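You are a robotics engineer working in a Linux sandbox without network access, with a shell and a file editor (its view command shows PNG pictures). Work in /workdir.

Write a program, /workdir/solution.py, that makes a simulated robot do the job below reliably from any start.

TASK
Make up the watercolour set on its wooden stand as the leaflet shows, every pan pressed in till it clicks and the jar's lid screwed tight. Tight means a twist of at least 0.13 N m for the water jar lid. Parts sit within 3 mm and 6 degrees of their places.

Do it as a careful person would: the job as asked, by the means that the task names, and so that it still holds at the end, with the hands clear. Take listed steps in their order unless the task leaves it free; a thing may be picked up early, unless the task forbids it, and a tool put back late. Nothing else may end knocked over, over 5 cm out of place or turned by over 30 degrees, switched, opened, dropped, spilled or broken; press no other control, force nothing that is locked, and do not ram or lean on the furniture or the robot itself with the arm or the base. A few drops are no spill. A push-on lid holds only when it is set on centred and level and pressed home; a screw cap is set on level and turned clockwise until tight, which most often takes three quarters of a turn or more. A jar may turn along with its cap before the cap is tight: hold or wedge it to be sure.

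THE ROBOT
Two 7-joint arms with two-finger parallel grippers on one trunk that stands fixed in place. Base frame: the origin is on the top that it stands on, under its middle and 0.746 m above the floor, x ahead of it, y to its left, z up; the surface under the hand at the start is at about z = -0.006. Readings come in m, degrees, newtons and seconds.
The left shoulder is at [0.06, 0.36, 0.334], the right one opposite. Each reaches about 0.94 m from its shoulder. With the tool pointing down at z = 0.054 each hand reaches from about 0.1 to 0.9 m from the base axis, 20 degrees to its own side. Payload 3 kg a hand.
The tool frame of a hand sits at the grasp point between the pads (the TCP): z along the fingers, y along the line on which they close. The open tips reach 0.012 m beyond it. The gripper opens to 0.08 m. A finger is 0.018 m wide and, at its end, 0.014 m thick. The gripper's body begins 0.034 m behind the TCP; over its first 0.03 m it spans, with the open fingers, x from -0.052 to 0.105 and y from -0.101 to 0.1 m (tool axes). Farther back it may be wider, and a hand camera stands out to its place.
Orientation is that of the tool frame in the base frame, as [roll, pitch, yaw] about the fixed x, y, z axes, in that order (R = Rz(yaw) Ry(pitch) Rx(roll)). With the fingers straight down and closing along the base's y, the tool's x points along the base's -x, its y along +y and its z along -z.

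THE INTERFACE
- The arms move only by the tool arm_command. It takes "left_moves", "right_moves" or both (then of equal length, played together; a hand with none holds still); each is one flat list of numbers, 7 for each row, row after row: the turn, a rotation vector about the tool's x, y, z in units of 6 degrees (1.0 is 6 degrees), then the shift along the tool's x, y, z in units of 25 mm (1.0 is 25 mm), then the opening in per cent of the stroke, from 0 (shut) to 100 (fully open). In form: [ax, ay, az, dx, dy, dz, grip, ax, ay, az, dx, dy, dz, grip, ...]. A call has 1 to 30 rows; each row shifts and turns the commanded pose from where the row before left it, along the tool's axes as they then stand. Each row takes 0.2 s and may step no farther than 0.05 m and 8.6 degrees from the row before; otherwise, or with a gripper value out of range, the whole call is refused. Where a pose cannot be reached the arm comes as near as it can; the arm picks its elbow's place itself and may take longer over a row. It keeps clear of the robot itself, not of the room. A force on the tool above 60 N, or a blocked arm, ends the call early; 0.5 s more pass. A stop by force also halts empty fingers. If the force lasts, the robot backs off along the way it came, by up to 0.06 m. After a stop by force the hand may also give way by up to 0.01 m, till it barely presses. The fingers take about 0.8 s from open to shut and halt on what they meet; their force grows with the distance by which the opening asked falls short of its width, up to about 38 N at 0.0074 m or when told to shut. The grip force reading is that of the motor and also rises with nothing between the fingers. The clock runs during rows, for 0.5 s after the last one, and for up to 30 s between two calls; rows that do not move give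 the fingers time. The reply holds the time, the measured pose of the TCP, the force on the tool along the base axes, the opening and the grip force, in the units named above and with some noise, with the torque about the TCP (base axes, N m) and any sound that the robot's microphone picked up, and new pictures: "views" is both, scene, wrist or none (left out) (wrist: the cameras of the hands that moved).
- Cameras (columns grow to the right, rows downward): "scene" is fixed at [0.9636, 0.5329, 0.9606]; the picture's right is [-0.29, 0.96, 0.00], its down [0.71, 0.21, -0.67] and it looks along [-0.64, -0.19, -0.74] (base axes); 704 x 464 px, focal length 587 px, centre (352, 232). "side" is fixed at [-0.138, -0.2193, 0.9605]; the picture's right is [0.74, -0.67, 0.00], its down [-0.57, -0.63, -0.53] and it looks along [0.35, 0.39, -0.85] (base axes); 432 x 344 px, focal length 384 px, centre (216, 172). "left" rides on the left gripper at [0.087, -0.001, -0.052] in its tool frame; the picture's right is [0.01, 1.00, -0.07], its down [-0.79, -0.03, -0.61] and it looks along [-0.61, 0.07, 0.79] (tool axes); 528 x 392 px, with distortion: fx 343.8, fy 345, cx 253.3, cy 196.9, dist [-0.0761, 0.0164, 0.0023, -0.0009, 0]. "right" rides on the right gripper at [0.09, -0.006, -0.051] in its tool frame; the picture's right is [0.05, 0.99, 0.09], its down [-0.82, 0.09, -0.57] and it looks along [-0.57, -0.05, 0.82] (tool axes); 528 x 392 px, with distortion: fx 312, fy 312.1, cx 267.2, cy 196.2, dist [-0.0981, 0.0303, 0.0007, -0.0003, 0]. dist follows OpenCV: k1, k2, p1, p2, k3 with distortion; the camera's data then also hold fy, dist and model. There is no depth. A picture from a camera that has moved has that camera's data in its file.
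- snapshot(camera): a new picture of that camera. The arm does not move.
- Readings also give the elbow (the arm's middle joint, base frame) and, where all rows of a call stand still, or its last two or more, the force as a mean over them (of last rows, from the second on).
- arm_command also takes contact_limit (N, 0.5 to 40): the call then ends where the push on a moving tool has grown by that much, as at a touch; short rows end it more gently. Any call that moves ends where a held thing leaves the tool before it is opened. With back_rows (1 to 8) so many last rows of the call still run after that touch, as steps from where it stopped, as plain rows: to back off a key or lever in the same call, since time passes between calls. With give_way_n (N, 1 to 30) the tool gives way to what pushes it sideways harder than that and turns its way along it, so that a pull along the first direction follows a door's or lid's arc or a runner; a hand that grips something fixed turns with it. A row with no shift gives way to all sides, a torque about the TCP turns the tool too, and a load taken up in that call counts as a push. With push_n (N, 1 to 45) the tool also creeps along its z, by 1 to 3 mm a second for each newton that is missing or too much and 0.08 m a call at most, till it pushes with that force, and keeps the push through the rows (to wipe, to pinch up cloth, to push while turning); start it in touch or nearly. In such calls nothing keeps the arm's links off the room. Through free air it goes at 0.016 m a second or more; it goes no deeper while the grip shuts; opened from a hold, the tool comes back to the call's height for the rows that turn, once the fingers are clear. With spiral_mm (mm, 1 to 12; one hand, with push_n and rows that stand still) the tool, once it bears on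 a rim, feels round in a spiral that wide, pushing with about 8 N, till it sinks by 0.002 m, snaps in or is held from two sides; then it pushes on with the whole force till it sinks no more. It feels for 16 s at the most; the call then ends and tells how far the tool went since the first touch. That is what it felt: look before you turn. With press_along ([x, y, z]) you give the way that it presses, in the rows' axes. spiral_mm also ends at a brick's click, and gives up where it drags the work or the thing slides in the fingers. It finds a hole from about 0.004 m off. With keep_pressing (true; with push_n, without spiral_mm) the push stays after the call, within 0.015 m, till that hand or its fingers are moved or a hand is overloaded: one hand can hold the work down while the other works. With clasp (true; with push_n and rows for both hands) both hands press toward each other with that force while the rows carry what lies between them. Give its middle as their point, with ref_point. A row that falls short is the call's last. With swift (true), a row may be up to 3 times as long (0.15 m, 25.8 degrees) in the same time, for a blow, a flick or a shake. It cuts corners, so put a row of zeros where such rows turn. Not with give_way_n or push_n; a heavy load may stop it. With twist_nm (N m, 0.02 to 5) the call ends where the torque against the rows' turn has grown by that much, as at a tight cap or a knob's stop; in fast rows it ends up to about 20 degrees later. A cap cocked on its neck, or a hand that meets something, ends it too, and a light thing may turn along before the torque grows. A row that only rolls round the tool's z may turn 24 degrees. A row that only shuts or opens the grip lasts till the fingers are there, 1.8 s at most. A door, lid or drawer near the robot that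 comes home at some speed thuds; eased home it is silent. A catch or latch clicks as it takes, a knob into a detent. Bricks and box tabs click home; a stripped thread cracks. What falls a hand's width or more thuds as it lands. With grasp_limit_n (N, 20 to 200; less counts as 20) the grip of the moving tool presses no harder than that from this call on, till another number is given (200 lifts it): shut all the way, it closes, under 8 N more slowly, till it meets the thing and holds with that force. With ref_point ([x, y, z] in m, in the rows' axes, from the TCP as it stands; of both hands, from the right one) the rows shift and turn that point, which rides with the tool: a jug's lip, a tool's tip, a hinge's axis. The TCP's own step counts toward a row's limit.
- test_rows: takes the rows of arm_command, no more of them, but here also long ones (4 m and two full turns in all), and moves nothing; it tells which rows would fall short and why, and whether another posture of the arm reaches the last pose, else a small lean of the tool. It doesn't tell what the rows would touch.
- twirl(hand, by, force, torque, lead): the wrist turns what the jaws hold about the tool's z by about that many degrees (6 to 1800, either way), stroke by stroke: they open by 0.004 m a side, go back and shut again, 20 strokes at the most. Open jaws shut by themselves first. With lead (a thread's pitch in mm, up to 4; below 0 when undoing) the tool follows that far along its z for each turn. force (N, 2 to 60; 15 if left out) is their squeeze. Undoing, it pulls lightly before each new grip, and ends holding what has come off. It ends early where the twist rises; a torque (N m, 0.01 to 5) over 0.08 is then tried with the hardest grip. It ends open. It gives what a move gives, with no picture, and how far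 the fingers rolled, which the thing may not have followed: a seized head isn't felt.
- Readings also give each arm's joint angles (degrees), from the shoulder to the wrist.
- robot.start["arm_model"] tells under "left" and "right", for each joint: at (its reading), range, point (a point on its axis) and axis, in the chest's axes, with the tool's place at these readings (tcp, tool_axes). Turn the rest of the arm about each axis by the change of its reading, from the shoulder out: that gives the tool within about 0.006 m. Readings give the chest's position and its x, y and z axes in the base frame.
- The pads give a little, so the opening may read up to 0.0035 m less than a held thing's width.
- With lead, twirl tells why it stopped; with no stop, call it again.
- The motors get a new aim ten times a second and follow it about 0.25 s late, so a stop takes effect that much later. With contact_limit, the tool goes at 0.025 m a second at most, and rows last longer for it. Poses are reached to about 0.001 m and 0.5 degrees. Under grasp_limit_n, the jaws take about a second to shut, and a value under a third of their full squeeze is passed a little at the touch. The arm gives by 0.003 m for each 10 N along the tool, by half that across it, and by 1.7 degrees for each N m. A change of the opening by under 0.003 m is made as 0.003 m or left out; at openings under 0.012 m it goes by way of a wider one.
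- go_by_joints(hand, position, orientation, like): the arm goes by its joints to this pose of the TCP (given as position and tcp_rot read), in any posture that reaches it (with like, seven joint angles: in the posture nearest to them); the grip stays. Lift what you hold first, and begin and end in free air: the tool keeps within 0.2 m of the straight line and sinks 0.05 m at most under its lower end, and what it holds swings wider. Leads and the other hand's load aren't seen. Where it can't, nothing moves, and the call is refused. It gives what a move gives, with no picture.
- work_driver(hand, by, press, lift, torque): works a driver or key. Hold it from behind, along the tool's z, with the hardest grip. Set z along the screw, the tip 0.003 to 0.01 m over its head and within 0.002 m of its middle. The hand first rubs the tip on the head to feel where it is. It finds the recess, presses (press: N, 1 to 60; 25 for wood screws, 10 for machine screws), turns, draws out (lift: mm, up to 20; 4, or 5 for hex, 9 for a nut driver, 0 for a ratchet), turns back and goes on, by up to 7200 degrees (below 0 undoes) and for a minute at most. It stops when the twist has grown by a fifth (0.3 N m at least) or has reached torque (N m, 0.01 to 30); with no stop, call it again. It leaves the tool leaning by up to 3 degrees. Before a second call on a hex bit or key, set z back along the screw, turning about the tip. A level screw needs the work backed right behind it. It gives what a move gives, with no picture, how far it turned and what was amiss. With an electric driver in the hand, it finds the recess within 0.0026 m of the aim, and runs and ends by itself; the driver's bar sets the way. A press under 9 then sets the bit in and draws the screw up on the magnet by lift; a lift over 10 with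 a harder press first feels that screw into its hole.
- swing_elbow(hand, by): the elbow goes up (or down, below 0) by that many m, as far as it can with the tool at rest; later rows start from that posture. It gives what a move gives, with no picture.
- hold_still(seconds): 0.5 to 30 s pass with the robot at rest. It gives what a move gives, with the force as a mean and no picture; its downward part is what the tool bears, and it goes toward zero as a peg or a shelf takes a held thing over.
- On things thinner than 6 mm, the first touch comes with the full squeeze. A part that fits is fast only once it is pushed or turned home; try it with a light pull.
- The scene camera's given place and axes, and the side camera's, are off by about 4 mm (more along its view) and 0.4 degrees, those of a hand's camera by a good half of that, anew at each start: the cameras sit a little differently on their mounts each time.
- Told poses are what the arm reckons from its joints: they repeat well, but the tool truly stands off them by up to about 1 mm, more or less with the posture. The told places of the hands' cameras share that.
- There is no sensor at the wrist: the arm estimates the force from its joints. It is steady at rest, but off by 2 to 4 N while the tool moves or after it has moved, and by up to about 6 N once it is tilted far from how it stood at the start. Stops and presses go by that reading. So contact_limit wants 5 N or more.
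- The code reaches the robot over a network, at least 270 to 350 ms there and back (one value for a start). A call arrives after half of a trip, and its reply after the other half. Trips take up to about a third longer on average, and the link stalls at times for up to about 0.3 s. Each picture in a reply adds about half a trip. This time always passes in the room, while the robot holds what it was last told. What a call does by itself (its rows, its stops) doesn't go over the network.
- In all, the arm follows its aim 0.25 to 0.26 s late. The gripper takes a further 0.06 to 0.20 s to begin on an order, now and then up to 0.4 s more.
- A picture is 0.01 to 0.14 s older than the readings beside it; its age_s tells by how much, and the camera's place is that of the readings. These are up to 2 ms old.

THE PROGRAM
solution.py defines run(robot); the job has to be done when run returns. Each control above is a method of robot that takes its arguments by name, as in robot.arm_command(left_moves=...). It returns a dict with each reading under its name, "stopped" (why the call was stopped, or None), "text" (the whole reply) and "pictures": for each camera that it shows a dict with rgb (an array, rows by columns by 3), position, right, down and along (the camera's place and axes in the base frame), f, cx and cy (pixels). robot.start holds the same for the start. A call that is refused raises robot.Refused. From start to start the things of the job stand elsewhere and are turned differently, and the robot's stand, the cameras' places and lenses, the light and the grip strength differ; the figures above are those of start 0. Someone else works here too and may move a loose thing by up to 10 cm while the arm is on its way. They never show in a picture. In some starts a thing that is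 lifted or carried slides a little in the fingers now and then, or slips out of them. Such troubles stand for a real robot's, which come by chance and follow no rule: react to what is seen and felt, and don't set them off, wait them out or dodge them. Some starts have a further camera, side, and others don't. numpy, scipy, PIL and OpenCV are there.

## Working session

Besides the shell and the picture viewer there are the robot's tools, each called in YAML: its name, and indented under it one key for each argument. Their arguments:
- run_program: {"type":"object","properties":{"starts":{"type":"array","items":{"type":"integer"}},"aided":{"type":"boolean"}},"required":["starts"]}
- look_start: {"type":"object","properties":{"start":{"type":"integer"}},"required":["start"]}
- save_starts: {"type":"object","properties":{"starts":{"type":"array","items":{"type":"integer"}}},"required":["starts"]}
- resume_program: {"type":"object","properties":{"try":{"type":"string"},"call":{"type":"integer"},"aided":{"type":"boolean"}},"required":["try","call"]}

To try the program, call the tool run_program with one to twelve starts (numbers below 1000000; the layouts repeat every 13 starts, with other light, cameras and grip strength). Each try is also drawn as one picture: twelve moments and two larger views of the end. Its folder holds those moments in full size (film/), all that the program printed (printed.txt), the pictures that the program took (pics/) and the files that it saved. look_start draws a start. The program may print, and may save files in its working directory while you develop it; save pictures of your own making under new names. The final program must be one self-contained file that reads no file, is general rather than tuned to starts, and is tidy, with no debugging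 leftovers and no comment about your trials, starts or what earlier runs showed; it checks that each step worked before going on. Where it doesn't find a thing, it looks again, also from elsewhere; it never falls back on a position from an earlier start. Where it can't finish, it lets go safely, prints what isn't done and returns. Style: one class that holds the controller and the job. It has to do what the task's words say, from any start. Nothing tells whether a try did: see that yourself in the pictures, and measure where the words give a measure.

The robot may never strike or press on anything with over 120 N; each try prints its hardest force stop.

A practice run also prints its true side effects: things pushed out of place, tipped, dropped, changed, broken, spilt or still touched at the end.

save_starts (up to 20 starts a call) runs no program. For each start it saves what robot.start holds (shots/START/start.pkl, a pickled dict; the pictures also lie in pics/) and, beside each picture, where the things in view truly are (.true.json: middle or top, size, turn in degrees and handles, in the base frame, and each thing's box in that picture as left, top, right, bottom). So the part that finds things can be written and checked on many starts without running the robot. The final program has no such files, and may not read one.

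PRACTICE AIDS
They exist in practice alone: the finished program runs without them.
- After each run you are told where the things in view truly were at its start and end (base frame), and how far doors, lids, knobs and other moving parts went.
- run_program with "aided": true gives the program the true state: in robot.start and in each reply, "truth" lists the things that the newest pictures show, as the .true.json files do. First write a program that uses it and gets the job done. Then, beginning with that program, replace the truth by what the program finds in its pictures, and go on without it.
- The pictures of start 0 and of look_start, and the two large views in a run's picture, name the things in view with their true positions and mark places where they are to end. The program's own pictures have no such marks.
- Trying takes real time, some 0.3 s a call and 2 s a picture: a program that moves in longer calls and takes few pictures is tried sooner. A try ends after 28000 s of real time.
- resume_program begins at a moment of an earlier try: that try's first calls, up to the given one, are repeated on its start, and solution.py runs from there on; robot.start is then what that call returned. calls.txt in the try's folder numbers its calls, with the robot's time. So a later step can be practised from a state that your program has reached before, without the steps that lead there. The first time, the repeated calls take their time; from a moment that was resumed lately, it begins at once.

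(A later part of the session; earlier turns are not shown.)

run_program:
  starts: [216,221,222,223,224,226,228,233]

```text
start 216: the program ran to its end; ended at 1778 s after 796 calls; force stops 0; side effects: none; picture: runs/037_start216/film.png
truly, at the start (base frame, m): wooden paint stand middle [0.253, 0.217, 0.006], turned -135.0 degrees; mixing dish middle [0.016, 0.137, 0.0], turned -16.0 degrees; mixing dish middle [0.075, 0.065, 0.0], turned -68.0 degrees; square water jar middle [-0.089, 0.03, 0.013], turned -162.0 degrees; block eraser middle [0.145, -0.003, -0.001], turned -53.0 degrees; red round brush middle [0.188, -0.195, 0.01], turned -167.0 degrees; blue wash brush middle [0.17, -0.119, 0.01], turned -167.0 degrees; yellow sketching pencil middle [0.181, -0.157, 0.01], turned -167.0 degrees; white paint pan middle [0.359, 0.45, 0.005], turned -147.0 degrees; yellow paint pan middle [0.367, 0.528, 0.005], turned -147.0 degrees; teal paint pan middle [0.393, 0.399, 0.005], turned -147.0 degrees; red paint pan middle [0.442, 0.505, 0.005], turned -147.0 degrees; pink paint pan middle [0.45, 0.583, 0.005], turned -147.0 degrees; purple paint pan middle [0.518, 0.481, 0.005], turned -147.0 degrees; blue paint pan middle [0.325, 0.501, 0.005], turned -147.0 degrees; green paint pan middle [0.484, 0.532, 0.005], turned -147.0 degrees
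truly, at the end (base frame, m): wooden paint stand middle [0.275, 0.191, 0.006], turned -135.0 degrees; mixing dish middle [0.192, 0.116, 0.011], turned 16.0 degrees; mixing dish middle [0.148, 0.158, 0.011], turned -53.0 degrees; square water jar middle [0.238, 0.068, 0.025], turned -46.0 degrees; block eraser middle [0.213, 0.185, 0.01], turned -135.0 degrees; red round brush middle [0.335, 0.209, 0.02], turned -135.0 degrees; blue wash brush middle [0.353, 0.191, 0.02], turned -135.0 degrees; yellow sketching pencil middle [0.381, 0.182, 0.02], turned -135.0 degrees; white paint pan middle [0.358, 0.289, 0.01], turned -136.0 degrees; yellow paint pan middle [0.339, 0.271, 0.01], turned -135.0 degrees; teal paint pan middle [0.321, 0.253, 0.01], turned -135.0 degrees; red paint pan middle [0.303, 0.235, 0.01], turned -135.0 degrees; pink paint pan middle [0.284, 0.217, 0.01], turned -136.0 degrees; purple paint pan middle [0.266, 0.199, 0.01], turned -136.0 degrees; blue paint pan middle [0.319, 0.328, 0.01], turned -135.0 degrees; green paint pan middle [0.301, 0.31, 0.01], turned -136.0 degrees
The watercolour set is made up.

start 221: the program ran to its end; ended at 1387 s after 650 calls; force stops 0; side effects: none; picture: runs/037_start221/film.png
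truly, at the start (base frame, m): wooden paint stand middle [0.308, 0.179, 0.01], turned -92.0 degrees; mixing dish middle [0.15, 0.067, 0.003], turned 21.0 degrees; mixing dish middle [0.197, -0.031, 0.003], turned 23.0 degrees; square water jar middle [0.113, -0.09, 0.017], turned -96.0 degrees; block eraser middle [0.318, -0.064, 0.002], turned 20.0 degrees; red round brush middle [0.485, -0.137, 0.014], turned -83.0 degrees; blue wash brush middle [0.405, -0.146, 0.014], turned -83.0 degrees; yellow sketching pencil middle [0.445, -0.139, 0.014], turned -83.0 degrees; white paint pan middle [0.276, 0.436, 0.009], turned -110.0 degrees; yellow paint pan middle [0.23, 0.513, 0.009], turned -110.0 degrees; grey paint pan middle [0.295, 0.489, 0.009], turned -110.0 degrees; red paint pan middle [0.314, 0.542, 0.009], turned -110.0 degrees; pink paint pan middle [0.268, 0.619, 0.009], turned -110.0 degrees; green paint pan middle [0.333, 0.596, 0.009], turned -110.0 degrees; blue paint pan middle [0.211, 0.459, 0.009], turned -110.0 degrees; teal paint pan middle [0.341, 0.413, 0.009], turned -110.0 degrees
truly, at the end (base frame, m): wooden paint stand middle [0.308, 0.178, 0.01], turned -92.0 degrees; mixing dish middle [0.236, 0.063, 0.015], turned -6.0 degrees; mixing dish middle [0.3, 0.061, 0.015], turned 16.0 degrees; square water jar middle [0.367, 0.058, 0.029], turned -92.0 degrees; block eraser middle [0.267, 0.13, 0.014], turned 88.0 degrees; red round brush middle [0.342, 0.235, 0.024], turned -92.0 degrees; blue wash brush middle [0.369, 0.234, 0.024], turned -92.0 degrees; yellow sketching pencil middle [0.395, 0.235, 0.024], turned -92.0 degrees; white paint pan middle [0.301, 0.313, 0.014], turned 88.0 degrees; yellow paint pan middle [0.3, 0.286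, 0.014], turned -92.0 degrees; grey paint pan middle [0.299, 0.259, 0.014], turned 88.0 degrees; red paint pan middle [0.298, 0.232, 0.014], turned 88.0 degrees; pink paint pan middle [0.297, 0.205, 0.014], turned 88.0 degrees; green paint pan middle [0.296, 0.178, 0.014], turned -92.0 degrees; blue paint pan middle [0.244, 0.315, 0.014], turned -92.0 degrees; teal paint pan middle [0.243, 0.288, 0.014], turned -92.0 degrees
The watercolour set is made up.

start 222: the program ran to its end; ended at 1304 s after 608 calls; force stops 0; side effects: none; picture: runs/037_start222/film.png
truly, at the start (base frame, m): wooden paint stand middle [0.342, -0.155, 0.009], turned -87.0 degrees; mixing dish middle [0.204, -0.336, 0.002], turned 5.0 degrees; mixing dish middle [0.225, -0.42, 0.002], turned -12.0 degrees; square water jar middle [0.269, -0.572, 0.016], turned -54.0 degrees; block eraser middle [0.327, -0.389, 0.001], turned -22.0 degrees; red round brush middle [0.511, -0.479, 0.013], turned -88.0 degrees; blue wash brush middle [0.428, -0.482, 0.013], turned -88.0 degrees; yellow sketching pencil middle [0.47, -0.478, 0.013], turned -88.0 degrees; white paint pan middle [0.293, 0.11, 0.008], turned -63.0 degrees; yellow paint pan middle [0.215, 0.128, 0.008], turned -63.0 degrees; orange paint pan middle [0.326, 0.184, 0.008], turned -63.0 degrees; red paint pan middle [0.247, 0.201, 0.008], turned -63.0 degrees; pink paint pan middle [0.169, 0.219, 0.008], turned -63.0 degrees; green paint pan middle [0.225, 0.247, 0.008], turned -63.0 degrees; blue paint pan middle [0.238, 0.082, 0.008], turned -63.0 degrees; grey paint pan middle [0.27, 0.156, 0.008], turned -63.0 degrees
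truly, at the end (base frame, m): wooden paint stand middle [0.343, -0.154, 0.009], turned -87.0 degrees; mixing dish middle [0.279, -0.278, 0.015], turned 34.0 degrees; mixing dish middle [0.344, -0.275, 0.015], turned 18.0 degrees; square water jar middle [0.414, -0.271, 0.029], turned 1.0 degrees; block eraser middle [0.303, -0.208, 0.014], turned 93.0 degrees; red round brush middle [0.371, -0.094, 0.023], turned -87.0 degrees; blue wash brush middle [0.399, -0.093, 0.023], turned -87.0 degrees; yellow sketching pencil middle [0.426, -0.09, 0.023], turned -87.0 degrees; white paint pan middle [0.323, -0.018, 0.013], turned -87.0 degrees; yellow paint pan middle [0.324, -0.046, 0.013], turned -87.0 degrees; orange paint pan middle [0.326, -0.073, 0.013], turned -87.0 degrees; red paint pan middle [0.327, -0.101, 0.013], turned -87.0 degrees; pink paint pan middle [0.329, -0.128, 0.013], turned 93.0 degrees; green paint pan middle [0.33, -0.156, 0.013], turned -87.0 degrees; blue paint pan middle [0.265, -0.021, 0.013], turned -87.0 degrees; grey paint pan middle [0.266, -0.049, 0.013], turned -87.0 degrees
The watercolour set is made up.

start 223: the program ran to its end; ended at 1511 s after 705 calls; force stops 0; side effects: none; picture: runs/037_start223/film.png
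truly, at the start (base frame, m): wooden paint stand middle [0.282, -0.175, 0.016], turned -87.0 degrees; mixing dish middle [0.186, -0.388, 0.009], turned 3.0 degrees; mixing dish middle [0.228, -0.464, 0.009], turned 6.0 degrees; square water jar middle [0.218, -0.552, 0.023], turned -60.0 degrees; block eraser middle [0.344, -0.386, 0.008], turned 12.0 degrees; red round brush middle [0.515, -0.443, 0.02], turned -61.0 degrees; blue wash brush middle [0.442, -0.484, 0.02], turned -61.0 degrees; yellow sketching pencil middle [0.477, -0.462, 0.02], turned -61.0 degrees; white paint pan middle [0.231, 0.062, 0.014], turned -91.0 degrees; yellow paint pan middle [0.161, 0.121, 0.014], turned -91.0 degrees; grey paint pan middle [0.232, 0.12, 0.014], turned -91.0 degrees; red paint pan middle [0.233, 0.178, 0.014], turned -91.0 degrees; pink paint pan middle [0.163, 0.237, 0.014], turned -91.0 degrees; green paint pan middle [0.234, 0.236, 0.014], turned -91.0 degrees; blue paint pan middle [0.16, 0.063, 0.014], turned -91.0 degrees; teal paint pan middle [0.302, 0.06, 0.014], turned -91.0 degrees
truly, at the end (base frame, m): wooden paint stand middle [0.282, -0.175, 0.016], turned -87.0 degrees; mixing dish middle [0.284, -0.297, 0.022], turned -22.0 degrees; mixing dish middle [0.219, -0.301, 0.022], turned 35.0 degrees; square water jar middle [0.354, -0.293, 0.036], turned 2.0 degrees; block eraser middle [0.243, -0.23, 0.021], turned -86.0 degrees; red round brush middle [0.311, -0.115, 0.031], turned -87.0 degrees; blue wash brush middle [0.339, -0.113, 0.031], turned -87.0 degrees; yellow sketching pencil middle [0.365, -0.11, 0.031], turned -87.0 degrees; white paint pan middle [0.262, -0.038, 0.02], turned -87.0 degrees; yellow paint pan middle [0.263, -0.066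, 0.02], turned -87.0 degrees; grey paint pan middle [0.265, -0.093, 0.02], turned -87.0 degrees; red paint pan middle [0.266, -0.121, 0.02], turned 93.0 degrees; pink paint pan middle [0.268, -0.149, 0.02], turned -87.0 degrees; green paint pan middle [0.269, -0.177, 0.02], turned -87.0 degrees; blue paint pan middle [0.203, -0.041, 0.02], turned -87.0 degrees; teal paint pan middle [0.205, -0.069, 0.02], turned -87.0 degrees
The watercolour set is made up.

start 224: the program ran to its end; ended at 1241 s after 587 calls; force stops 0; side effects: none; picture: runs/037_start224/film.png
truly, at the start (base frame, m): wooden paint stand middle [0.35, -0.157, 0.014], turned -88.0 degrees; mixing dish middle [0.203, -0.392, 0.007], turned 9.0 degrees; mixing dish middle [0.211, -0.472, 0.007], turned 2.0 degrees; square water jar middle [0.137, -0.505, 0.021], turned -90.0 degrees; block eraser middle [0.292, -0.392, 0.006], turned 24.0 degrees; red round brush middle [0.457, -0.474, 0.018], turned -85.0 degrees; blue wash brush middle [0.377, -0.48, 0.018], turned -85.0 degrees; yellow sketching pencil middle [0.417, -0.475, 0.018], turned -85.0 degrees; white paint pan middle [0.273, 0.094, 0.012], turned -76.0 degrees; yellow paint pan middle [0.2, 0.128, 0.012], turned -76.0 degrees; grey paint pan middle [0.26, 0.143, 0.012], turned -76.0 degrees; red paint pan middle [0.248, 0.193, 0.012], turned -76.0 degrees; pink paint pan middle [0.174, 0.227, 0.012], turned -76.0 degrees; green paint pan middle [0.235, 0.242, 0.012], turned -76.0 degrees; blue paint pan middle [0.212, 0.078, 0.012], turned -76.0 degrees; teal paint pan middle [0.333, 0.109, 0.012], turned -76.0 degrees
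truly, at the end (base frame, m): wooden paint stand middle [0.351, -0.157, 0.014], turned -88.0 degrees; mixing dish middle [0.351, -0.273, 0.019], turned 63.0 degrees; mixing dish middle [0.289, -0.276, 0.019], turned 74.0 degrees; square water jar middle [0.419, -0.27, 0.033], turned 91.0 degrees; block eraser middle [0.313, -0.209, 0.018], turned 93.0 degrees; red round brush middle [0.38, -0.098, 0.028], turned -87.0 degrees; blue wash brush middle [0.406, -0.097, 0.028], turned -88.0 degrees; yellow sketching pencil middle [0.432, -0.096, 0.028], turned -88.0 degrees; white paint pan middle [0.333, -0.025, 0.018], turned -88.0 degrees; yellow paint pan middle [0.334, -0.052, 0.018], turned -88.0 degrees; grey paint pan middle [0.335, -0.078, 0.018], turned -87.0 degrees; red paint pan middle [0.336, -0.105, 0.018], turned -87.0 degrees; pink paint pan middle [0.337, -0.131, 0.018], turned 92.0 degrees; green paint pan middle [0.339, -0.158, 0.018], turned -88.0 degrees; blue paint pan middle [0.277, -0.027, 0.018], turned -88.0 degrees; teal paint pan middle [0.278, -0.054, 0.018], turned -88.0 degrees
The watercolour set is made up.

start 226: the program ran to its end; ended at 1231 s after 593 calls; force stops 0; side effects: none; picture: runs/037_start226/film.png
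truly, at the start (base frame, m): wooden paint stand middle [0.243, -0.157, 0.007], turned -92.0 degrees; mixing dish middle [0.234, -0.384, 0.0], turned -1.0 degrees; mixing dish middle [0.16, -0.463, 0.0], turned -9.0 degrees; square water jar middle [0.232, -0.573, 0.014], turned -68.0 degrees; block eraser middle [0.297, -0.431, -0.001], turned -18.0 degrees; red round brush middle [0.574, -0.388, 0.011], turned -80.0 degrees; blue wash brush middle [0.493, -0.403, 0.011], turned -80.0 degrees; yellow sketching pencil middle [0.533, -0.393, 0.011], turned -80.0 degrees; white paint pan middle [0.291, 0.119, 0.006], turned -64.0 degrees; yellow paint pan middle [0.214, 0.136, 0.006], turned -64.0 degrees; grey paint pan middle [0.269, 0.164, 0.006], turned -64.0 degrees; red paint pan middle [0.247, 0.209, 0.006], turned -64.0 degrees; pink paint pan middle [0.169, 0.227, 0.006], turned -64.0 degrees; orange paint pan middle [0.324, 0.191, 0.006], turned -64.0 degrees; blue paint pan middle [0.236, 0.091, 0.006], turned -64.0 degrees; green paint pan middle [0.224, 0.254, 0.006], turned -64.0 degrees
truly, at the end (base frame, m): wooden paint stand middle [0.242, -0.156, 0.007], turned -92.0 degrees; mixing dish middle [0.233, -0.276, 0.013], turned 27.0 degrees; mixing dish middle [0.168, -0.273, 0.013], turned 90.0 degrees; square water jar middle [0.303, -0.278, 0.027], turned -3.0 degrees; block eraser middle [0.198, -0.206, 0.012], turned 88.0 degrees; red round brush middle [0.276, -0.098, 0.022], turned -92.0 degrees; blue wash brush middle [0.304, -0.1, 0.022], turned -92.0 degrees; yellow sketching pencil middle [0.33, -0.1, 0.022], turned -92.0 degrees; white paint pan middle [0.235, -0.019, 0.011], turned -92.0 degrees; yellow paint pan middle [0.234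, -0.047, 0.011], turned -92.0 degrees; grey paint pan middle [0.233, -0.074, 0.011], turned -92.0 degrees; red paint pan middle [0.232, -0.102, 0.011], turned 88.0 degrees; pink paint pan middle [0.231, -0.129, 0.011], turned 88.0 degrees; orange paint pan middle [0.23, -0.156, 0.011], turned -92.0 degrees; blue paint pan middle [0.177, -0.017, 0.011], turned -92.0 degrees; green paint pan middle [0.176, -0.045, 0.011], turned 88.0 degrees
The watercolour set is made up.

start 228: the program ran to its end; ended at 1293 s after 581 calls; force stops 0; side effects: none; picture: runs/037_start228/film.png
truly, at the start (base frame, m): wooden paint stand middle [0.308, -0.163, 0.008], turned -97.0 degrees; mixing dish middle [0.184, -0.391, 0.001], turned -2.0 degrees; mixing dish middle [0.229, -0.468, 0.001], turned -2.0 degrees; square water jar middle [0.302, -0.583, 0.015], turned -101.0 degrees; block eraser middle [0.286, -0.393, 0.0], turned 7.0 degrees; red round brush middle [0.461, -0.517, 0.012], turned -98.0 degrees; blue wash brush middle [0.376, -0.505, 0.012], turned -98.0 degrees; yellow sketching pencil middle [0.419, -0.509, 0.012], turned -98.0 degrees; white paint pan middle [0.272, 0.1, 0.007], turned -93.0 degrees; yellow paint pan middle [0.213, 0.155, 0.007], turned -93.0 degrees; grey paint pan middle [0.275, 0.151, 0.007], turned -93.0 degrees; red paint pan middle [0.278, 0.201, 0.007], turned -93.0 degrees; pink paint pan middle [0.219, 0.256, 0.007], turned -93.0 degrees; green paint pan middle [0.281, 0.252, 0.007], turned -93.0 degrees; blue paint pan middle [0.21, 0.104, 0.007], turned -93.0 degrees; teal paint pan middle [0.334, 0.097, 0.007], turned -93.0 degrees
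truly, at the end (base frame, m): wooden paint stand middle [0.307, -0.163, 0.008], turned -97.0 degrees; mixing dish middle [0.287, -0.285, 0.014], turned -46.0 degrees; mixing dish middle [0.222, -0.278, 0.014], turned -25.0 degrees; square water jar middle [0.36, -0.294, 0.028], turned -97.0 degrees; block eraser middle [0.259, -0.212, 0.013], turned 83.0 degrees; red round brush middle [0.347, -0.107, 0.023], turned -97.0 degrees; blue wash brush middle [0.375, -0.11, 0.023], turned -97.0 degrees; yellow sketching pencil middle [0.403, -0.112, 0.023], turned -97.0 degrees; white paint pan middle [0.311, -0.021, 0.012], turned -97.0 degrees; yellow paint pan middle [0.308, -0.049, 0.012], turned -97.0 degrees; grey paint pan middle [0.305, -0.078, 0.012], turned -97.0 degrees; red paint pan middle [0.301, -0.106, 0.012], turned 83.0 degrees; pink paint pan middle [0.298, -0.134, 0.012], turned 83.0 degrees; green paint pan middle [0.294, -0.162, 0.012], turned -97.0 degrees; blue paint pan middle [0.252, -0.014, 0.012], turned -97.0 degrees; teal paint pan middle [0.248, -0.042, 0.012], turned -97.0 degrees
The watercolour set is made up.

start 233: the program ran to its end; ended at 1510 s after 712 calls; force stops 0; side effects: none; picture: runs/037_start233/film.png
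truly, at the start (base frame, m): wooden paint stand middle [0.352, -0.086, 0.011], turned -91.0 degrees; mixing dish middle [0.166, -0.287, 0.005], turned -21.0 degrees; mixing dish middle [0.179, -0.379, 0.005], turned 3.0 degrees; square water jar middle [0.214, -0.496, 0.018], turned -62.0 degrees; block eraser middle [0.259, -0.333, 0.004], turned -29.0 degrees; red round brush middle [0.439, -0.395, 0.015], turned -91.0 degrees; blue wash brush middle [0.358, -0.394, 0.015], turned -91.0 degrees; yellow sketching pencil middle [0.398, -0.393, 0.015], turned -91.0 degrees; white paint pan middle [0.321, 0.187, 0.01], turned -74.0 degrees; yellow paint pan middle [0.248, 0.218, 0.01], turned -74.0 degrees; orange paint pan middle [0.366, 0.252, 0.01], turned -74.0 degrees; red paint pan middle [0.293, 0.283, 0.01], turned -74.0 degrees; pink paint pan middle [0.221, 0.314, 0.01], turned -74.0 degrees; purple paint pan middle [0.338, 0.348, 0.01], turned -74.0 degrees; blue paint pan middle [0.262, 0.17, 0.01], turned -74.0 degrees; grey paint pan middle [0.307, 0.235, 0.01], turned -74.0 degrees
truly, at the end (base frame, m): wooden paint stand middle [0.351, -0.086, 0.011], turned -91.0 degrees; mixing dish middle [0.343, -0.203, 0.017], turned -100.0 degrees; mixing dish middle [0.281, -0.202, 0.017], turned -66.0 degrees; square water jar middle [0.413, -0.205, 0.03], turned -3.0 degrees; block eraser middle [0.31, -0.137, 0.016], turned -91.0 degrees; red round brush middle [0.384, -0.03, 0.025], turned -91.0 degrees; blue wash brush middle [0.41, -0.031, 0.025], turned -91.0 degrees; yellow sketching pencil middle [0.437, -0.03, 0.025], turned -91.0 degrees; white paint pan middle [0.342, 0.048, 0.015], turned -91.0 degrees; yellow paint pan middle [0.341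, 0.021, 0.015], turned -91.0 degrees; orange paint pan middle [0.341, -0.006, 0.015], turned -91.0 degrees; red paint pan middle [0.34, -0.033, 0.015], turned -91.0 degrees; pink paint pan middle [0.34, -0.06, 0.015], turned -91.0 degrees; purple paint pan middle [0.339, -0.086, 0.015], turned -91.0 degrees; blue paint pan middle [0.285, 0.049, 0.015], turned -91.0 degrees; grey paint pan middle [0.285, 0.022, 0.015], turned -91.0 degrees
The watercolour set is made up.
```

```bash
cd /workdir && python tr.py <<'E'
216: stand middle [0.275, 0.191, 0.006], turned -135.0 degrees; mixing dish middle [0.192, 0.116, 0.011], turned 16.0 degrees; mixing dish middle [0.148, 0.158, 0.011], turned -53.0 degrees; jar middle [0.238, 0.068, 0.025], turned -46.0 degrees; eraser middle [0.213, 0.185, 0.01], turned -135.0 degrees; round brush middle [0.335, 0.209, 0.02], turned -135.0 degrees; wash brush middle [0.353, 0.191, 0.02], turned -135.0 degrees; sketching pencil middle [0.381, 0.182, 0.02], turned -135.0 degrees; pan middle [0.358, 0.289, 0.01], turned -136.0 degrees; pan middle [0.266, 0.199, 0.01], turned -136.0 degrees; pan middle [0.319, 0.328, 0.01], turned -135.0 degrees
221: stand middle [0.308, 0.178, 0.01], turned -92.0 degrees; dish middle [0.236, 0.063, 0.015], turned -6.0 degrees; jar middle [0.367, 0.058, 0.029], turned -92.0 degrees; round brush middle [0.342, 0.235, 0.024], turned -92.0 degrees; wash brush middle [0.369, 0.234, 0.024], turned -92.0 degrees; sketching pencil middle [0.395, 0.235, 0.024], turned -92.0 degrees; pan middle [0.301, 0.313, 0.014], turned 88.0 degrees; pan middle [0.296, 0.178, 0.014], turned -92.0 degrees; pan middle [0.244, 0.315, 0.014], turned -92.0 degrees
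222: stand middle [0.343, -0.154, 0.009], turned -87.0 degrees; dish middle [0.279, -0.278, 0.015], turned 34.0 degrees; jar middle [0.414, -0.271, 0.029], turned 1.0 degrees; round brush middle [0.371, -0.094, 0.023], turned -87.0 degrees; wash brush middle [0.399, -0.093, 0.023], turned -87.0 degrees; sketching pencil middle [0.426, -0.09, 0.023], turned -87.0 degrees; pan middle [0.323, -0.018, 0.013], turned -87.0 degrees; pan middle [0.33, -0.156, 0.013], turned -87.0 degrees; pan middle [0.265, -0.021, 0.013], turned -87.0 degrees
223: stand middle [0.282, -0.175, 0.016], turned -87.0 degrees; dish middle [0.219, -0.301, 0.022], turned 35.0 degrees; jar middle [0.354, -0.293, 0.036], turned 2.0 degrees; round brush middle [0.311, -0.115, 0.031], turned -87.0 degrees; wash brush middle [0.339, -0.113, 0.031], turned -87.0 degrees; sketching pencil middle [0.365, -0.11, 0.031], turned -87.0 degrees; pan middle [0.262, -0.038, 0.02], turned -87.0 degrees; pan middle [0.269, -0.177, 0.02], turned -87.0 degrees; pan middle [0.203, -0.041, 0.02], turned -87.0 degrees
224: stand middle [0.351, -0.157, 0.014], turned -88.0 degrees; dish middle [0.289, -0.276, 0.019], turned 74.0 degrees; jar middle [0.419, -0.27, 0.033], turned 91.0 degrees; round brush middle [0.38, -0.098, 0.028], turned -87.0 degrees; wash brush middle [0.406, -0.097, 0.028], turned -88.0 degrees; sketching pencil middle [0.432, -0.096, 0.028], turned -88.0 degrees; pan middle [0.333, -0.025, 0.018], turned -88.0 degrees; pan middle [0.339, -0.158, 0.018], turned -88.0 degrees; pan middle [0.277, -0.027, 0.018], turned -88.0 degrees
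226: stand middle [0.242, -0.156, 0.007], turned -92.0 degrees; dish middle [0.168, -0.273, 0.013], turned 90.0 degrees; jar middle [0.303, -0.278, 0.027], turned -3.0 degrees; round brush middle [0.276, -0.098, 0.022], turned -92.0 degrees; wash brush middle [0.304, -0.1, 0.022], turned -92.0 degrees; sketching pencil middle [0.33, -0.1, 0.022], turned -92.0 degrees; pan middle [0.235, -0.019, 0.011], turned -92.0 degrees; pan middle [0.23, -0.156, 0.011], turned -92.0 degrees; pan middle [0.177, -0.017, 0.011], turned -92.0 degrees
228: stand middle [0.307, -0.163, 0.008], turned -97.0 degrees; dish middle [0.222, -0.278, 0.014], turned -25.0 degrees; jar middle [0.36, -0.294, 0.028], turned -97.0 degrees; round brush middle [0.347, -0.107, 0.023], turned -97.0 degrees; wash brush middle [0.375, -0.11, 0.023], turned -97.0 degrees; sketching pencil middle [0.403, -0.112, 0.023], turned -97.0 degrees; pan middle [0.311, -0.021, 0.012], turned -97.0 degrees; pan middle [0.294, -0.162, 0.012], turned -97.0 degrees; pan middle [0.252, -0.014, 0.012], turned -97.0 degrees
233: stand middle [0.351, -0.086, 0.011], turned -91.0 degrees; dish middle [0.281, -0.202, 0.017], turned -66.0 degrees; jar middle [0.413, -0.205, 0.03], turned -3.0 degrees; round brush middle [0.384, -0.03, 0.025], turned -91.0 degrees; wash brush middle [0.41, -0.031, 0.025], turned -91.0 degrees; sketching pencil middle [0.437, -0.03, 0.025], turned -91.0 degrees; pan middle [0.342, 0.048, 0.015], turned -91.0 degrees; pan middle [0.339, -0.086, 0.015], turned -91.0 degrees; pan middle [0.285, 0.049, 0.015], turned -91.0 degrees
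E
grep -n -E 'pencil|TROUBLE|OVER|PLAN .*(lid|brush)' runs/037_start216/log.txt | cut -c1-170
```

```text
216: [ 274.76  191.06 -135.32    0.97] others max 1.0 round[-0.8 -1. ] wash[-0.9 -0.3] sketching[-12.9   1.1]
221: [308.04 178.22 -92.19   1.02] others max 0.5 round[-0.8 -0.2] wash[-0.9  0.9] sketching[-1.1  0.9]
222: [ 342.53 -154.26  -87.07    1.04] others max 0.6 round[-0.3 -1.2] wash[0.2 0.4] sketching[0.3 1. ]
223: [ 281.88 -175.4   -86.84    1.05] others max 0.6 round[ 0.3 -0.6] wash[-0.2  0.8] sketching[0.1 0.2]
224: [ 350.94 -156.73  -87.49    1.  ] others max 0.4 round[-0.9  0. ] wash[-0.8  0.4] sketching[1.1 0.9]
226: [ 242.16 -155.88  -92.17    1.03] others max 0.4 round[-0.9 -0.9] wash[0.  0.8] sketching[0.8 0.4]
228: [ 307.35 -162.91  -96.69    1.07] others max 0.5 round[ 0.1 -0.8] wash[-0.2  0. ] sketching[0.4 0.8]
233: [351.27 -85.98 -91.16   1.01] others max 0.3 round[ 0.4 -0.3] wash[ 0.9 -0.2] sketching[1.1 1. ]
65:found yellow pencil [ 182.97 -156.34   10.3 ] -166 q 1. 1. cost 1.36 [1.36]  [89.64  4.38  4.38] 0.
305:TROUBLE the arm was stopped on its way
638:TROUBLE the arm has no clear way
641:TROUBLE the arm has no clear way
733:  OVER pale pink eraser True 1. [ 0.03 -0.27  0.    0.    0.   -0.29] [-0.2   0.37]
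734:  OVER white dish True 1. [-0.18  0.14  0.    0.    0.   -0.  ] [-0.08 -0.44]
735:  OVER white dish True 1. [-0.31 -0.43  0.    0.    0.    0.  ] [-0.67  0.73]
736:  OVER light blue jar True 0.95 [-0.12 -0.4   0.    0.    0.    0.12] [ 0.57 -0.4 ]
737:PLAN black lid left 306 90 lean 36 tips 2.5 0 cost 5.22 3.67 None [ 56.  14.  15. 142.  44.  46.  34.] [ 65.  12. -10. 131.   8.  72.   4.]
823:TROUBLE the lid does not find the neck
834:PLAN black lid right 90 180 lean 36 tips 2.5 0 cost 6.07 3.28 None [ 32.   4.  35. 157.  40.  47.  25.] [ 59.  28.   3. 106.   9.  80.  13.]
947:PLAN yellow pencil left 0 0 lean -12 tips 0.5 0 cost 0.58 1.51 None [  53.   19.   19.  131.   11.   33. -104.] [   2.   -4.   24.  158.   25.   32. -131.]
953:  track yellow pencil q 0.97 0.97 shown 0.89 col 1.93 [-1.45  0.06  0.    0.    0.   -0.31] [ 184.4  -156.06   10.3 ]
956:  track yellow pencil q 0.78 0.54 shown 0.85 col 1.92 [ 0.03  0.19  0.    0.    0.   -0.  ] [ 184.42 -156.25   10.3 ]
959:  gripped -1.77 [-0.93 -0.44 -0.11 -0.15  0.1  -0.25] yellow pencil [  -0.52    0.      9.73   -0.   -167.9    -0.  ]
970:  INSERT yellow pencil (0, 0) [ 0.53 -0.14 -0.  ] [-1.9 -0.3 -0.6]
977:  track yellow pencil q 0.6 0.57 shown 0.93 col 1.33 [ 9.62 -0.06  0.    0.    0.   -0.  ] [367.74 171.44  19.91]
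978:  SEAT yellow pencil False [ 9.62 -0.06 -0.   -0.   -0.   -0.  ]
979:PLAN yellow pencil left 0 0 lean -12 tips 0.5 0 cost 1.41 1.36 None [   2.   -4.   25.  159.   26.   32. -131.] [   8.   -4.   17.  158.   24.   32. -131.]
983:  track yellow pencil q 0.62 0.62 shown 0.8 col 1.17 [ 1.74  0.27  0.    0.    0.   -0.03] [367.12 170.91  19.57]
987:  track yellow pencil q 0.55 0.42 shown 0.81 col 1.46 [-0.64 -0.6   0.    0.    0.   -0.2 ] [367.19 171.47  19.94]
988:  SEAT yellow pencil False [10.72 -0.39 -0.   -0.   -0.   -0.23]
991:  gripped -1.67 [ 0.85 -0.4  -0.44  0.08 -0.2  -0.08] yellow pencil [   1.21    0.      9.41   -0.   -168.2    -0.  ]
1001:  INSERT yellow pencil (0, 0) [ 0.18 -0.6  -0.36] [-2.   0.  -1.1]
1008:  track yellow pencil q 0.6 0.62 shown 0.82 col 1.55 [ 0.41 -0.33  0.    0.    0.   -0.32] [374.59 179.87  20.27]
1009:  SEAT yellow pencil True [ 0.41 -0.33 -0.   -0.   -0.   -0.32]
1010:PLAN blue wash brush left 0 0 lean -12 tips 0.5 0 cost 0.45 2.77 None [  51.   14.   21.  138.   14.   31. -107.] [   7.   -7.   18.  162.   26.   32. -134.]
1040:PLAN blue wash brush left 0 0 lean -12 tips 0.5 0 cost 2.68 2.78 None [   6.   -7.   20.  162.   27.   32. -134.] [   6.   -7.   19.  162.   27.   32. -134.]
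1051:PLAN red round brush left 0 0 lean -12 tips 0.5 0 cost 0.4 3.34 None [  54.   24.   19.  122.    7.   36. -101.] [   5.  -11.   20.  166.   29.   32. -137.]
1095:  OVER pale pink eraser True 1. [ 0.16 -0.41  0.    0.    0.   -0.09] [-0.2   0.37]
1096:  OVER white dish True 1. [-0.15  0.09  0.    0.    0.   -0.  ] [-0.08 -0.44]
1097:  OVER white dish True 1. [-0.26 -0.59  0.    0.    0.    0.  ] [-0.67  0.73]
1098:  OVER black lid True 0.9 [-0.09  0.2   0.    0.    0.   -0.  ] [ 0.24 -0.06]
1102:  OVER yellow pencil False 0.6 [1.57 5.94 0.   0.   0.   0.71] [2.01 5.59]
1103:  OVER blue wash brush False 0.99 [-1.62  0.78  0.    0.    0.   -0.03] [-2.13  0.86]
1104:  OVER red round brush True 0.95 [-1.87 -0.28  0.    0.    0.    0.35] [-0.86 -0.66]
1105:PLAN yellow pencil right 0 0 lean 0 tips 0.5 -8 cost 1.5 3.54 None [  62.   29.   -0.  110.  -11.   44. -155.] [  64.   29.   -1.  109.  -10.   45. -155.]
1111:  track yellow pencil q 0.72 0.72 shown 0.9 col 2.15 [-0.12 -4.72  0.    0.    0.   -0.22] [371.12 173.07  20.72]
1115:  track yellow pencil q 0.68 0.66 shown 0.84 col 2.08 [-2.94 -0.03  0.    0.    0.   -0.02] [373.41 175.23  20.9 ]
1116:  SEAT yellow pencil True [-1.02  0.83  0.   -0.   -0.    0.14]
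1118:PLAN blue wash brush right 0 0 lean 0 tips 0.5 0 cost 2.87 2.77 None [  64.   29.   -2.  110.    1.   41. -164.] [  64.   29.   -2.  110.    2.   41. -164.]
1152:  OVER pale pink eraser True 1. [ 0.05 -0.17  0.    0.    0.   -0.11] [-0.2   0.37]
1153:  OVER white dish True 0.88 [-0.24  0.17  0.    0.    0.   -0.  ] [-0.08 -0.44]
1154:  OVER white dish True 0.95 [-0.41 -0.57  0.    0.    0.    0.  ] [-0.67  0.73]
1155:  OVER black lid True 0.97 [-0.18  0.04  0.    0.    0.   -0.  ] [ 0.24 -0.06]
1159:  OVER yellow pencil False 0.68 [ 4.29 -0.13  0.    0.    0.   -0.05] [3.27 0.71]
1160:  OVER blue wash brush True 0.98 [ 0.35 -0.09  0.    0.    0.   -0.02] [-0.39  0.17]
1161:  OVER red round brush True 0.96 [ 0.   -0.08  0.    0.    0.   -0.17] [-0.86 -0.74]
1162:PLAN yellow pencil right 0 0 lean 0 tips 0.5 0 cost 2.54 2.97 None [  63.   27.   -4.  113.    3.   40. -167.] [  63.   28.   -4.  112.    3.   40. -167.]
1166:  track yellow pencil q 0.7 0.7 shown 0.86 col 2.78 [-1.36  0.07  0.    0.    0.   -0.01] [371.17 173.03  20.9 ]
1170:  track yellow pencil q 0.69 0.67 shown 0.82 col 2.74 [-2.89 -0.01  0.    0.    0.    0.02] [373.34 175.2   21.03]
1171:  SEAT yellow pencil True [-0.98  0.77  0.   -0.   -0.    0.1 ]
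```

```bash
cd /workdir && sed -n 968,990p runs/037_start216/log.txt | grep -E "views" | cut -c1-60; sed -n 1099,1171p runs/037_start216/log.txt | grep views | cut -c1-30 | tr '\n' ' '; cat src/30*; cat dev.py
```

```text
  #682 1565s/1798 arm_c l [376.6 180.2  48.6] [-180.   12.  
  #684 1568s/1800 arm_c l [388.7 191.5 127.1] [-180.   12.  
  #686 1572s/1803 arm_c l [381.2 184.5 128.2] [-180.   12.  
  #688 1575s/1806 arm_c l [368.1 172.6  49. ] [-180.   12.  
  #759 1705s/1922 arm_c l [356   #763 1717s/1930 arm_c r [366   #765 1720s/1932 arm_c r [369   #768 1726s/1936 arm_c r [356   #770 1729s/1938 arm_c r [356   #775 1737s/1945 arm_c r [354   #777 1741s/1948 arm_c r [354   #782 1749s/1955 arm_c r [355   #784 1753s/1958 arm_c r [354   #786 1756s/1960 arm_c r [196   #788 1760s/1963 arm_c r [354   #790 1765s/1967 arm_c r [370   #792 1768s/1969 arm_c r [370 # ---------------------------------------------------------------- pictures and edge models

# An edge model has one row for each sample: its point, the edge's direction, the normal of the face that shows it,
# the direction of its brighter side (or zeros), and how far a round shaft's outline lies beside the point.
POINT, TANGENT, FACING, BRIGHT, BULGE = slice(0, 3), slice(3, 6), slice(6, 9), slice(9, 12), slice(12, 13)
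ANY, UP, DOWN, INWARD, OUTWARD = (0, 0, 0), (0, 0, 1), (0, 0, -1), (-1, 0, 0), (1, 0, 0)


def edge(start, end, count, bright=ANY, facing=UP, bulge=0.0):
    way = np.subtract(end, start)
    shares = 0.06 + 0.88 * (np.arange(count) + 0.5) / count
    return np.array([np.r_[start + share * way, way / norm(way), facing, bright, bulge] for share in shares])


def moved(pose, edges):
    """The edge model in another frame; the pose may also scale it."""
    size = norm(pose[:3, X])
    directions = edges[:, 3:12].reshape(-1, 3, 3) @ pose[:3, :3].T / size
    return np.c_[apply(pose, edges[:, POINT]), directions.reshape(-1, 9), edges[:, BULGE] * size]


def rectangle(pose, length, width, spacing, bright=ANY, facing=UP):
    """A rectangle's edges in the pose's xy plane."""
    return moved(pose, np.vstack([
        moved(turn(Z, angle), edge((a / 2, -b / 2, 0), (a / 2, b / 2, 0), int(b / spacing) + 1, bright, facing))
        for angle, a, b in ((0, length, width), (90, width, length), (180, length, width), (270, width, length))]))


def circle(pose, radius, count, bright=ANY, facing=UP):
    sample = edge((radius, -1, 0), (radius, 1, 0), 1, bright, facing)
    return np.vstack([moved(pose @ turn(Z, 360 * i / count), sample) for i in range(count)])


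def posts(length, width, low, high, count):
    """The upright edges of a box, once for each face that shows them."""
    return np.vstack([edge((x * length / 2, y * width / 2, low), (x * length / 2, y * width / 2, high), count, ANY, facing)
                      for x in (-1, 1) for y in (-1, 1) for facing in ((x, 0, 0), (0, y, 0))])


def shaft(height, profile, spacing):
    """The outline of a round shaft along x, with a profile of (x, radius) pairs."""
    xs, radii = np.transpose(profile)
    return np.vstack([edge((x - 1, 0, height), (x + 1, 0, height), 1, ANY, ANY, sign * np.interp(x, xs, radii))
                      for x in np.arange(xs[0] + 2, xs[-1], spacing) for sign in (-1, 1)])


def scaling(size):
    return np.diag([size, size, size, 1.0])


def box_corners(low, high):
    return np.array([(x, y, z) for x in (low[X], high[X]) for y in (low[Y], high[Y]) for z in (low[Z], high[Z])], float)


def make_picture(data, side, tool, opening, mount):
    """A hand camera's picture with its pose (eye) and a mask of what the fingers leave free."""
    told = shift(*np.multiply(data['position'], 1000))
    told[:3, :3] = Rotation.from_matrix(np.transpose([data['right'], data['down'], data['along']])).as_matrix()
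    rgb = np.asarray(data['rgb'], np.float32)
    picture = Record(rgb=rgb, side=side, tool=tool, told=told, eye=told @ mount, free=np.zeros(rgb.shape[:2], np.uint8),
                     focal=np.array([data['f'], data.get('fy', data['f'])]), centre=np.array([data['cx'], data['cy']]),
                     dist=data.get('dist', np.zeros(5)))
    picture.free[3:-3, 3:-3] = 1
    inner = opening / 2
    for sign in (-1, 1):
        knuckle = box_corners((-10, inner, -10), (10, inner + 15, -8))
        for end in (box_corners((-9, inner, 0), (9, inner + 14, 12)), box_corners((-11, inner, -40), (11, inner + 28, -34))):
            cover(picture, apply(tool, np.vstack([knuckle, end]) * [1, sign, 1]))
    return picture


def to_pixels(picture, points):
    """Pixels of points given in the camera's frame; those far outside its view come out negative."""
    depth = np.maximum(points[..., Z], 1e-3)
    x, y = points[..., X] / depth, points[..., Y] / depth
    k1, k2, p1, p2, k3 = picture.dist
    r = np.minimum(x * x + y * y, 2.5)
    grow = 1 + r * (k1 + r * (k2 + r * k3))
    bent = np.stack([x * grow + 2 * p1 * x * y + p2 * (r + 2 * x * x), y * grow + p1 * (r + 2 * y * y) + 2 * p2 * x * y], -1)
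    return np.where(r[..., None] < 2.5, picture.centre + picture.focal * bent, -1000)


def project(picture, points):
    return to_pixels(picture, apply(inv(picture.eye), points))


def lookup(image, pixels, how=cv2.INTER_LINEAR):
    """The image's values at pixels (n, 2) or (n, m, 2); zero outside it."""
    pixels = np.asarray(pixels, np.float32)
    values = cv2.remap(image, pixels.reshape(len(pixels), -1, 2), None, how)
    return values.reshape(pixels.shape[:-1] + image.shape[2:])


def is_free(picture, pixels):
    return lookup(picture.free, pixels, cv2.INTER_NEAREST) > 0


def cover(picture, points):
    """Marks the hull of the points as hiding what lies behind it."""
    pixels = project(picture, points)
    pixels = pixels[pixels[:, 0] > -1000]
    if len(pixels):
        hull = cv2.convexHull(np.round(pixels).astype(np.int32))
        cv2.fillConvexPoly(picture.free, hull, 0)
        cv2.polylines(picture.free, [hull], True, 0, 5)


def hidden(points, eye, solids):
    """Which of the points the solids hide from an eye."""
    if not len(solids) or not len(points):
        return np.zeros(len(points), bool)
    shares = np.linspace(0.1, 0.93, 28)[:, None, None] ** 2
    return (distances(points + shares * (eye - points), solids) < 0.5).any((0, 2))


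def in_view(picture, edges, solids=()):
    """The samples of a model, given in the camera's frame, as they show: points, pixels, normals, visibility."""
    beside = np.cross(edges[:, TANGENT], edges[:, POINT])
    points = edges[:, POINT] + edges[:, BULGE] * beside / norm(beside, axis=1, keepdims=True)
    pixels = to_pixels(picture, points)
    along = to_pixels(picture, points + 0.1 * edges[:, TANGENT]) - pixels
    normals = along[:, ::-1] * [1, -1] / np.maximum(norm(along, axis=1, keepdims=True), 1e-9)
    facing = (edges[:, FACING] * points).sum(1) <= -0.25 * norm(points, axis=1) * norm(edges[:, FACING], axis=1)
    shown = facing & is_free(picture, pixels)
    shown[shown] = ~hidden(apply(picture.eye, points[shown]), picture.eye[:3, 3], solids)
    return Record(points=points, bulge=points - edges[:, POINT], pixels=pixels, normals=normals, facing=facing, shown=shown)


def match_edges(picture, edges, reach, solids):
    """Finds for each sample the best edge within reach pixels across it."""
    view = in_view(picture, edges, solids)
    steps = np.arange(-reach - 3, reach + 3.01, 1 / 3)
    across = view.pixels[:, None] + steps[:, None] * view.normals[:, None]
    along = view.normals[:, None, ::-1] * [-1, 1]
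    profile = np.mean([lookup(picture.rgb, across + offset * along) for offset in range(-2, 3)], 0)
    slope = 3 * gaussian_filter1d(profile, 2, axis=1, order=1)
    strength = norm(slope, axis=2) * np.sqrt(130 / (profile.mean(2) + 20))
    brighter = ((to_pixels(picture, view.points + 0.1 * edges[:, BRIGHT]) - view.pixels) * view.normals).sum(1)
    peaks = (strength >= np.roll(strength, 1, 1)) & (strength >= np.roll(strength, -1, 1)) & (np.abs(steps) <= reach)
    peaks &= (slope.sum(2) * np.sign(brighter)[:, None] >= 0) & is_free(picture, across)
    merit = peaks * np.sqrt(strength) * np.exp(-0.5 * (steps / reach) ** 2)
    rows, best = np.arange(len(edges)), merit.argmax(1).clip(1, len(steps) - 2)
    before, top, after = (strength[rows, best + i] for i in (-1, 0, 1))
    offset = steps[best] + ((before - after) / np.minimum(before - 2 * top + after, -1e-6)).clip(-1, 1) / 6
    view.found = view.pixels + offset[:, None] * view.normals
    view.evidence = view.shown[:, None] * peaks * np.clip((strength - 3) / 6, 0, 1)
    view.weights = view.evidence[rows, best]
    return view


def vote(evidence, slopes):
    """The change of parameters that puts most samples on an edge, from the evidence across each and its slopes."""
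    random = np.random.default_rng(0)
    draws = 1.3 * random.normal(size=(6000, slopes.shape[1]))
    fine = 1 / np.maximum(np.sqrt((slopes ** 2).mean(0)), 1.5)
    for blur in (4, 2.5, 2):
        smooth = gaussian_filter1d(evidence, blur, axis=1) * blur * 2.5
        columns = np.rint(3 * draws @ slopes.T + evidence.shape[1] // 2).astype(int).clip(0, evidence.shape[1] - 1)
        scores = smooth[np.arange(len(slopes)), columns].sum(1) - 0.005 * len(slopes) * (draws ** 2).sum(1)
        best = draws[np.argsort(-scores)[:60]]
        draws = np.vstack([best, np.repeat(best, 25, 0) + 0.7 * fine * random.normal(size=(1500, len(fine)))])
    return best[0]


def fit_edges(pictures, place, spread, reaches, solids=(), voting=False):
    """Fits parameters, each starting at zero and known to within its spread, so that a model meets the edges.

    place(parameters, picture) gives the model in that camera's frame. Edges are looked for within each of the reaches
    in turn; with voting, the first one is searched as a whole. The result holds the parameters, the share of the shown
    samples that lie on an edge (quality), and the number and the share of the samples that show.
    """
    spread = np.asarray(spread, float)
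    values = np.zeros(len(spread))

    def misses(values):
        parts = []
        for picture, view in zip(pictures, views):
            points = place(values * spread, picture)[:, POINT] + view.bulge
            parts.append(((to_pixels(picture, points) - view.found) * view.normals).sum(1))
        return np.concatenate(parts)[shown]

    for reach in reaches:
        views = [match_edges(picture, place(values * spread, picture), reach, solids) for picture in pictures]
        shown = np.concatenate([view.shown for view in views])
        if not shown.any():
            return Record(values=0 * spread, count=0, shown=0.0, quality=0.0)
        weights = np.concatenate([view.weights for view in views])[shown]
        start = misses(values)
        slopes = np.transpose([(misses(values + 1e-3 * unit) - start) / 1e-3 for unit in np.eye(len(values))])
        if voting:
            values, voting = vote(np.vstack([view.evidence for view in views])[shown], slopes), False
            continue
        change = np.zeros(len(values))
        for tolerance in np.geomspace(reach, max(reach / 6, 0.4), 5):
            trust = weights / (1 + ((start + slopes @ change) / tolerance) ** 2) / 0.6 ** 2
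            change = -np.linalg.solve((slopes.T * trust) @ slopes + np.eye(len(values)), (slopes.T * trust) @ start + values)
        values = values + change
    leeway = np.maximum(170 / np.concatenate([view.points[:, Z] for view in views])[shown], 1)
    return Record(values=values * spread, count=shown.sum(), shown=shown.sum() / sum(view.facing.sum() for view in views),
                  quality=np.mean(weights * (np.abs(misses(values)) < leeway)))


def plane_view(picture, plane, half, step):
    """The picture laid flat on a plane, half (x, y) around its origin: the colours, and where they are valid."""
    xs, ys = (np.arange(-int(extent / step), int(extent / step) + 1) * step for extent in half)
    grid = np.stack([*np.meshgrid(xs, ys), np.zeros((len(ys), len(xs)))], -1)
    pixels = project(picture, grid @ plane[:3, :3].T + plane[:3, 3])
    return lookup(picture.rgb, pixels), is_free(picture, pixels)


def scan(picture, outline, plane, half, step, angles, count):
    """The poses on a plane at which a flat outline fits the picture's edges best, as (score, pose) pairs."""
    margin = int(norm(outline[:, :2], axis=1).max() / step) + 2
    colours, valid = plane_view(picture, plane, np.add(half, margin * step), step)
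    colours = cv2.GaussianBlur(np.sqrt(colours + 20), (0, 0), 0.8)
    across, down = (cv2.Sobel(colours, -1, i, 1 - i, scale=1 / 8) for i in (1, 0))
    energy = (across ** 2 + down ** 2).sum(2) + 0.25 ** 2
    valid = cv2.erode(valid.astype(np.uint8), np.ones((5, 5), np.uint8))
    straight, slanted = valid * (across ** 2 - down ** 2).sum(2) / energy, valid * 2 * (across * down).sum(2) / energy
    maps = [(-np.cos(twice) * straight - np.sin(twice) * slanted).astype(np.float32)
            for twice in np.arange(24) * np.pi / 12]
    rows, columns = np.subtract(valid.shape, 2 * margin)
    best, best_angle = np.zeros((2, rows, columns), np.float32)
    for angle in angles:
        score = np.zeros_like(best)
        for x, y, _, tx, ty in moved(turn(Z, angle), outline)[:, :5]:
            row, column = margin + round(y / step), margin + round(x / step)
            score += maps[round(np.arctan2(ty, tx) / np.pi * 24) % 24][row:row + rows, column:column + columns]
        best_angle[score > best] = angle
        best = np.maximum(best, score)
    peaks = np.argwhere((best == cv2.dilate(best, np.ones((7, 7), np.uint8))) & (best > 0.25 * len(outline)))
    return [(best[row, column] / len(outline),
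             plane @ shift((column - columns // 2) * step, (row - rows // 2) * step) @ turn(Z, float(best_angle[row, column])))
            for row, column in sorted(peaks, key=lambda peak: -best[tuple(peak)])[:count]]


def colours_at(picture, points, solids=()):
    """The colours at those of the points that show."""
    pixels = project(picture, points)
    return lookup(picture.rgb, pixels)[is_free(picture, pixels) & ~hidden(points, picture.eye[:3, 3], solids)]


import glob,pickle,json
exec(''.join(open(f).read() for f in sorted(glob.glob('/workdir/src/*.py'))))
def replies(run):
    out=[]
    with open(f'/workdir/runs/{run}/shots.pkl','rb') as f:
        while True:
            try: r=pickle.load(f)
            except EOFError: return out
            out+=r if isinstance(r,list) else [r]
def toolpose(r,side):
    P=shift(*np.multiply(r[side+'_position'],1000));P[:3,:3]=Rotation.from_euler('xyz',r[side+'_tcp_rot'],degrees=True).as_matrix();return P
def load(run,mount={}):
    out=[]
    for r in replies(run):
        for side,d in r['pictures'].items():
            if side in SIDES:
                p=make_picture(d,side,toolpose(r,side),r[side+'_gripper_width']*1000,mount.get(side,np.eye(4)));p.n=r.get('n');p.truth=r.get('truth');out.append(p)
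    return out
def truth(i):
    T={}
    for j in(i%13,i%13+13):
      for f in glob.glob(f'/workdir/shots/{j}/pics/*.true.json'):
        for t in json.load(open(f))['things']:
            T[(t['name'],tuple(np.round(t['centre'],2)) if 'dish' in t['name'] else 0)]=t
    return list(T.values())
def draw(p,edges,size=300,pad=12,solids=(),reach=2):
    v=match_edges(p,moved(inv(p.eye),edges),reach,solids); q=v.pixels[v.shown]
    if not len(q): return np.zeros((size,size,3),np.uint8)
    c=(q.min(0)+q.max(0))/2;k=size/((q.max(0)-q.min(0)).max()+2*pad)
    im=cv2.warpAffine((255*(p.rgb[...,::-1]/255)**.75*(.6+.4*p.free[...,None])).astype(np.uint8),np.c_[np.eye(2)*k,size/2-k*c],(size,size),flags=2)
    for a,b,w in zip(q,v.found[v.shown],v.weights[v.shown]):
        cv2.circle(im,tuple(np.round((a-c)*k+size/2).astype(int)),1,(0,255,0) if w>.5 and norm(a-b)<1 else (0,0,255),-1)
    return im
def sheet(ims,cols,out='/workdir/v/a.png'):
    H=max(i.shape[0] for i in ims);W=max(i.shape[1] for i in ims)
    M=np.zeros((H*-(-len(ims)//cols),W*cols,3),np.uint8)
    for k,i in enumerate(ims): M[k//cols*H:k//cols*H+i.shape[0],k%cols*W:k%cols*W+i.shape[1]]=i
    cv2.imwrite(out,M)
np.set_printoptions(precision=2,suppress=True,linewidth=200)
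def log(*a): print(*a)
def job(run,k=-1):
    """offline job object from a dumped state"""
    S=[]
    with open(f'/workdir/runs/{run}/state.pkl','rb') as f:
        while True:
            try:S.append(pickle.load(f))
            except EOFError:break
    j=WatercolourJob.__new__(WatercolourJob);j.__dict__.update(S[k]);return j
def pic_before(r,P,key,which=0):
    n=open(f'/workdir/runs/{r}/log.txt').readlines()
    k=[i for i,l in enumerate(n) if key in l][which];k=int([l for l in n[:k] if l.startswith('  #') and 'wrist' in l][-1].split()[0][1:]);return [p for p in P if p.n==k][0]
import re
def states(run):
    S=[]
    with open(f'/workdir/runs/{run}/state.pkl','rb') as f:
        while True:
            try:S.append(pickle.load(f))
            except EOFError:return S
def events(run,key):
    """for each log line matching key: job state before it, the line, and the pictures taken so far"""
    S=states(run);P={p.n:p for p in load(run,S[-1]['mount'])};pics=[]
    for l in open(f'/workdir/runs/{run}/log.txt'):
        if l.startswith('  #') and 'wrist' in l and int(l.split()[0][1:]) in P: pics.append(P[int(l.split()[0][1:])])
        if re.search(key,l):
            j=WatercolourJob.__new__(WatercolourJob);j.__dict__.update(pickle.loads(pickle.dumps([s for s in S if s['n']<pics[-1].n][-1])))
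            yield j,l,pics[:]
```

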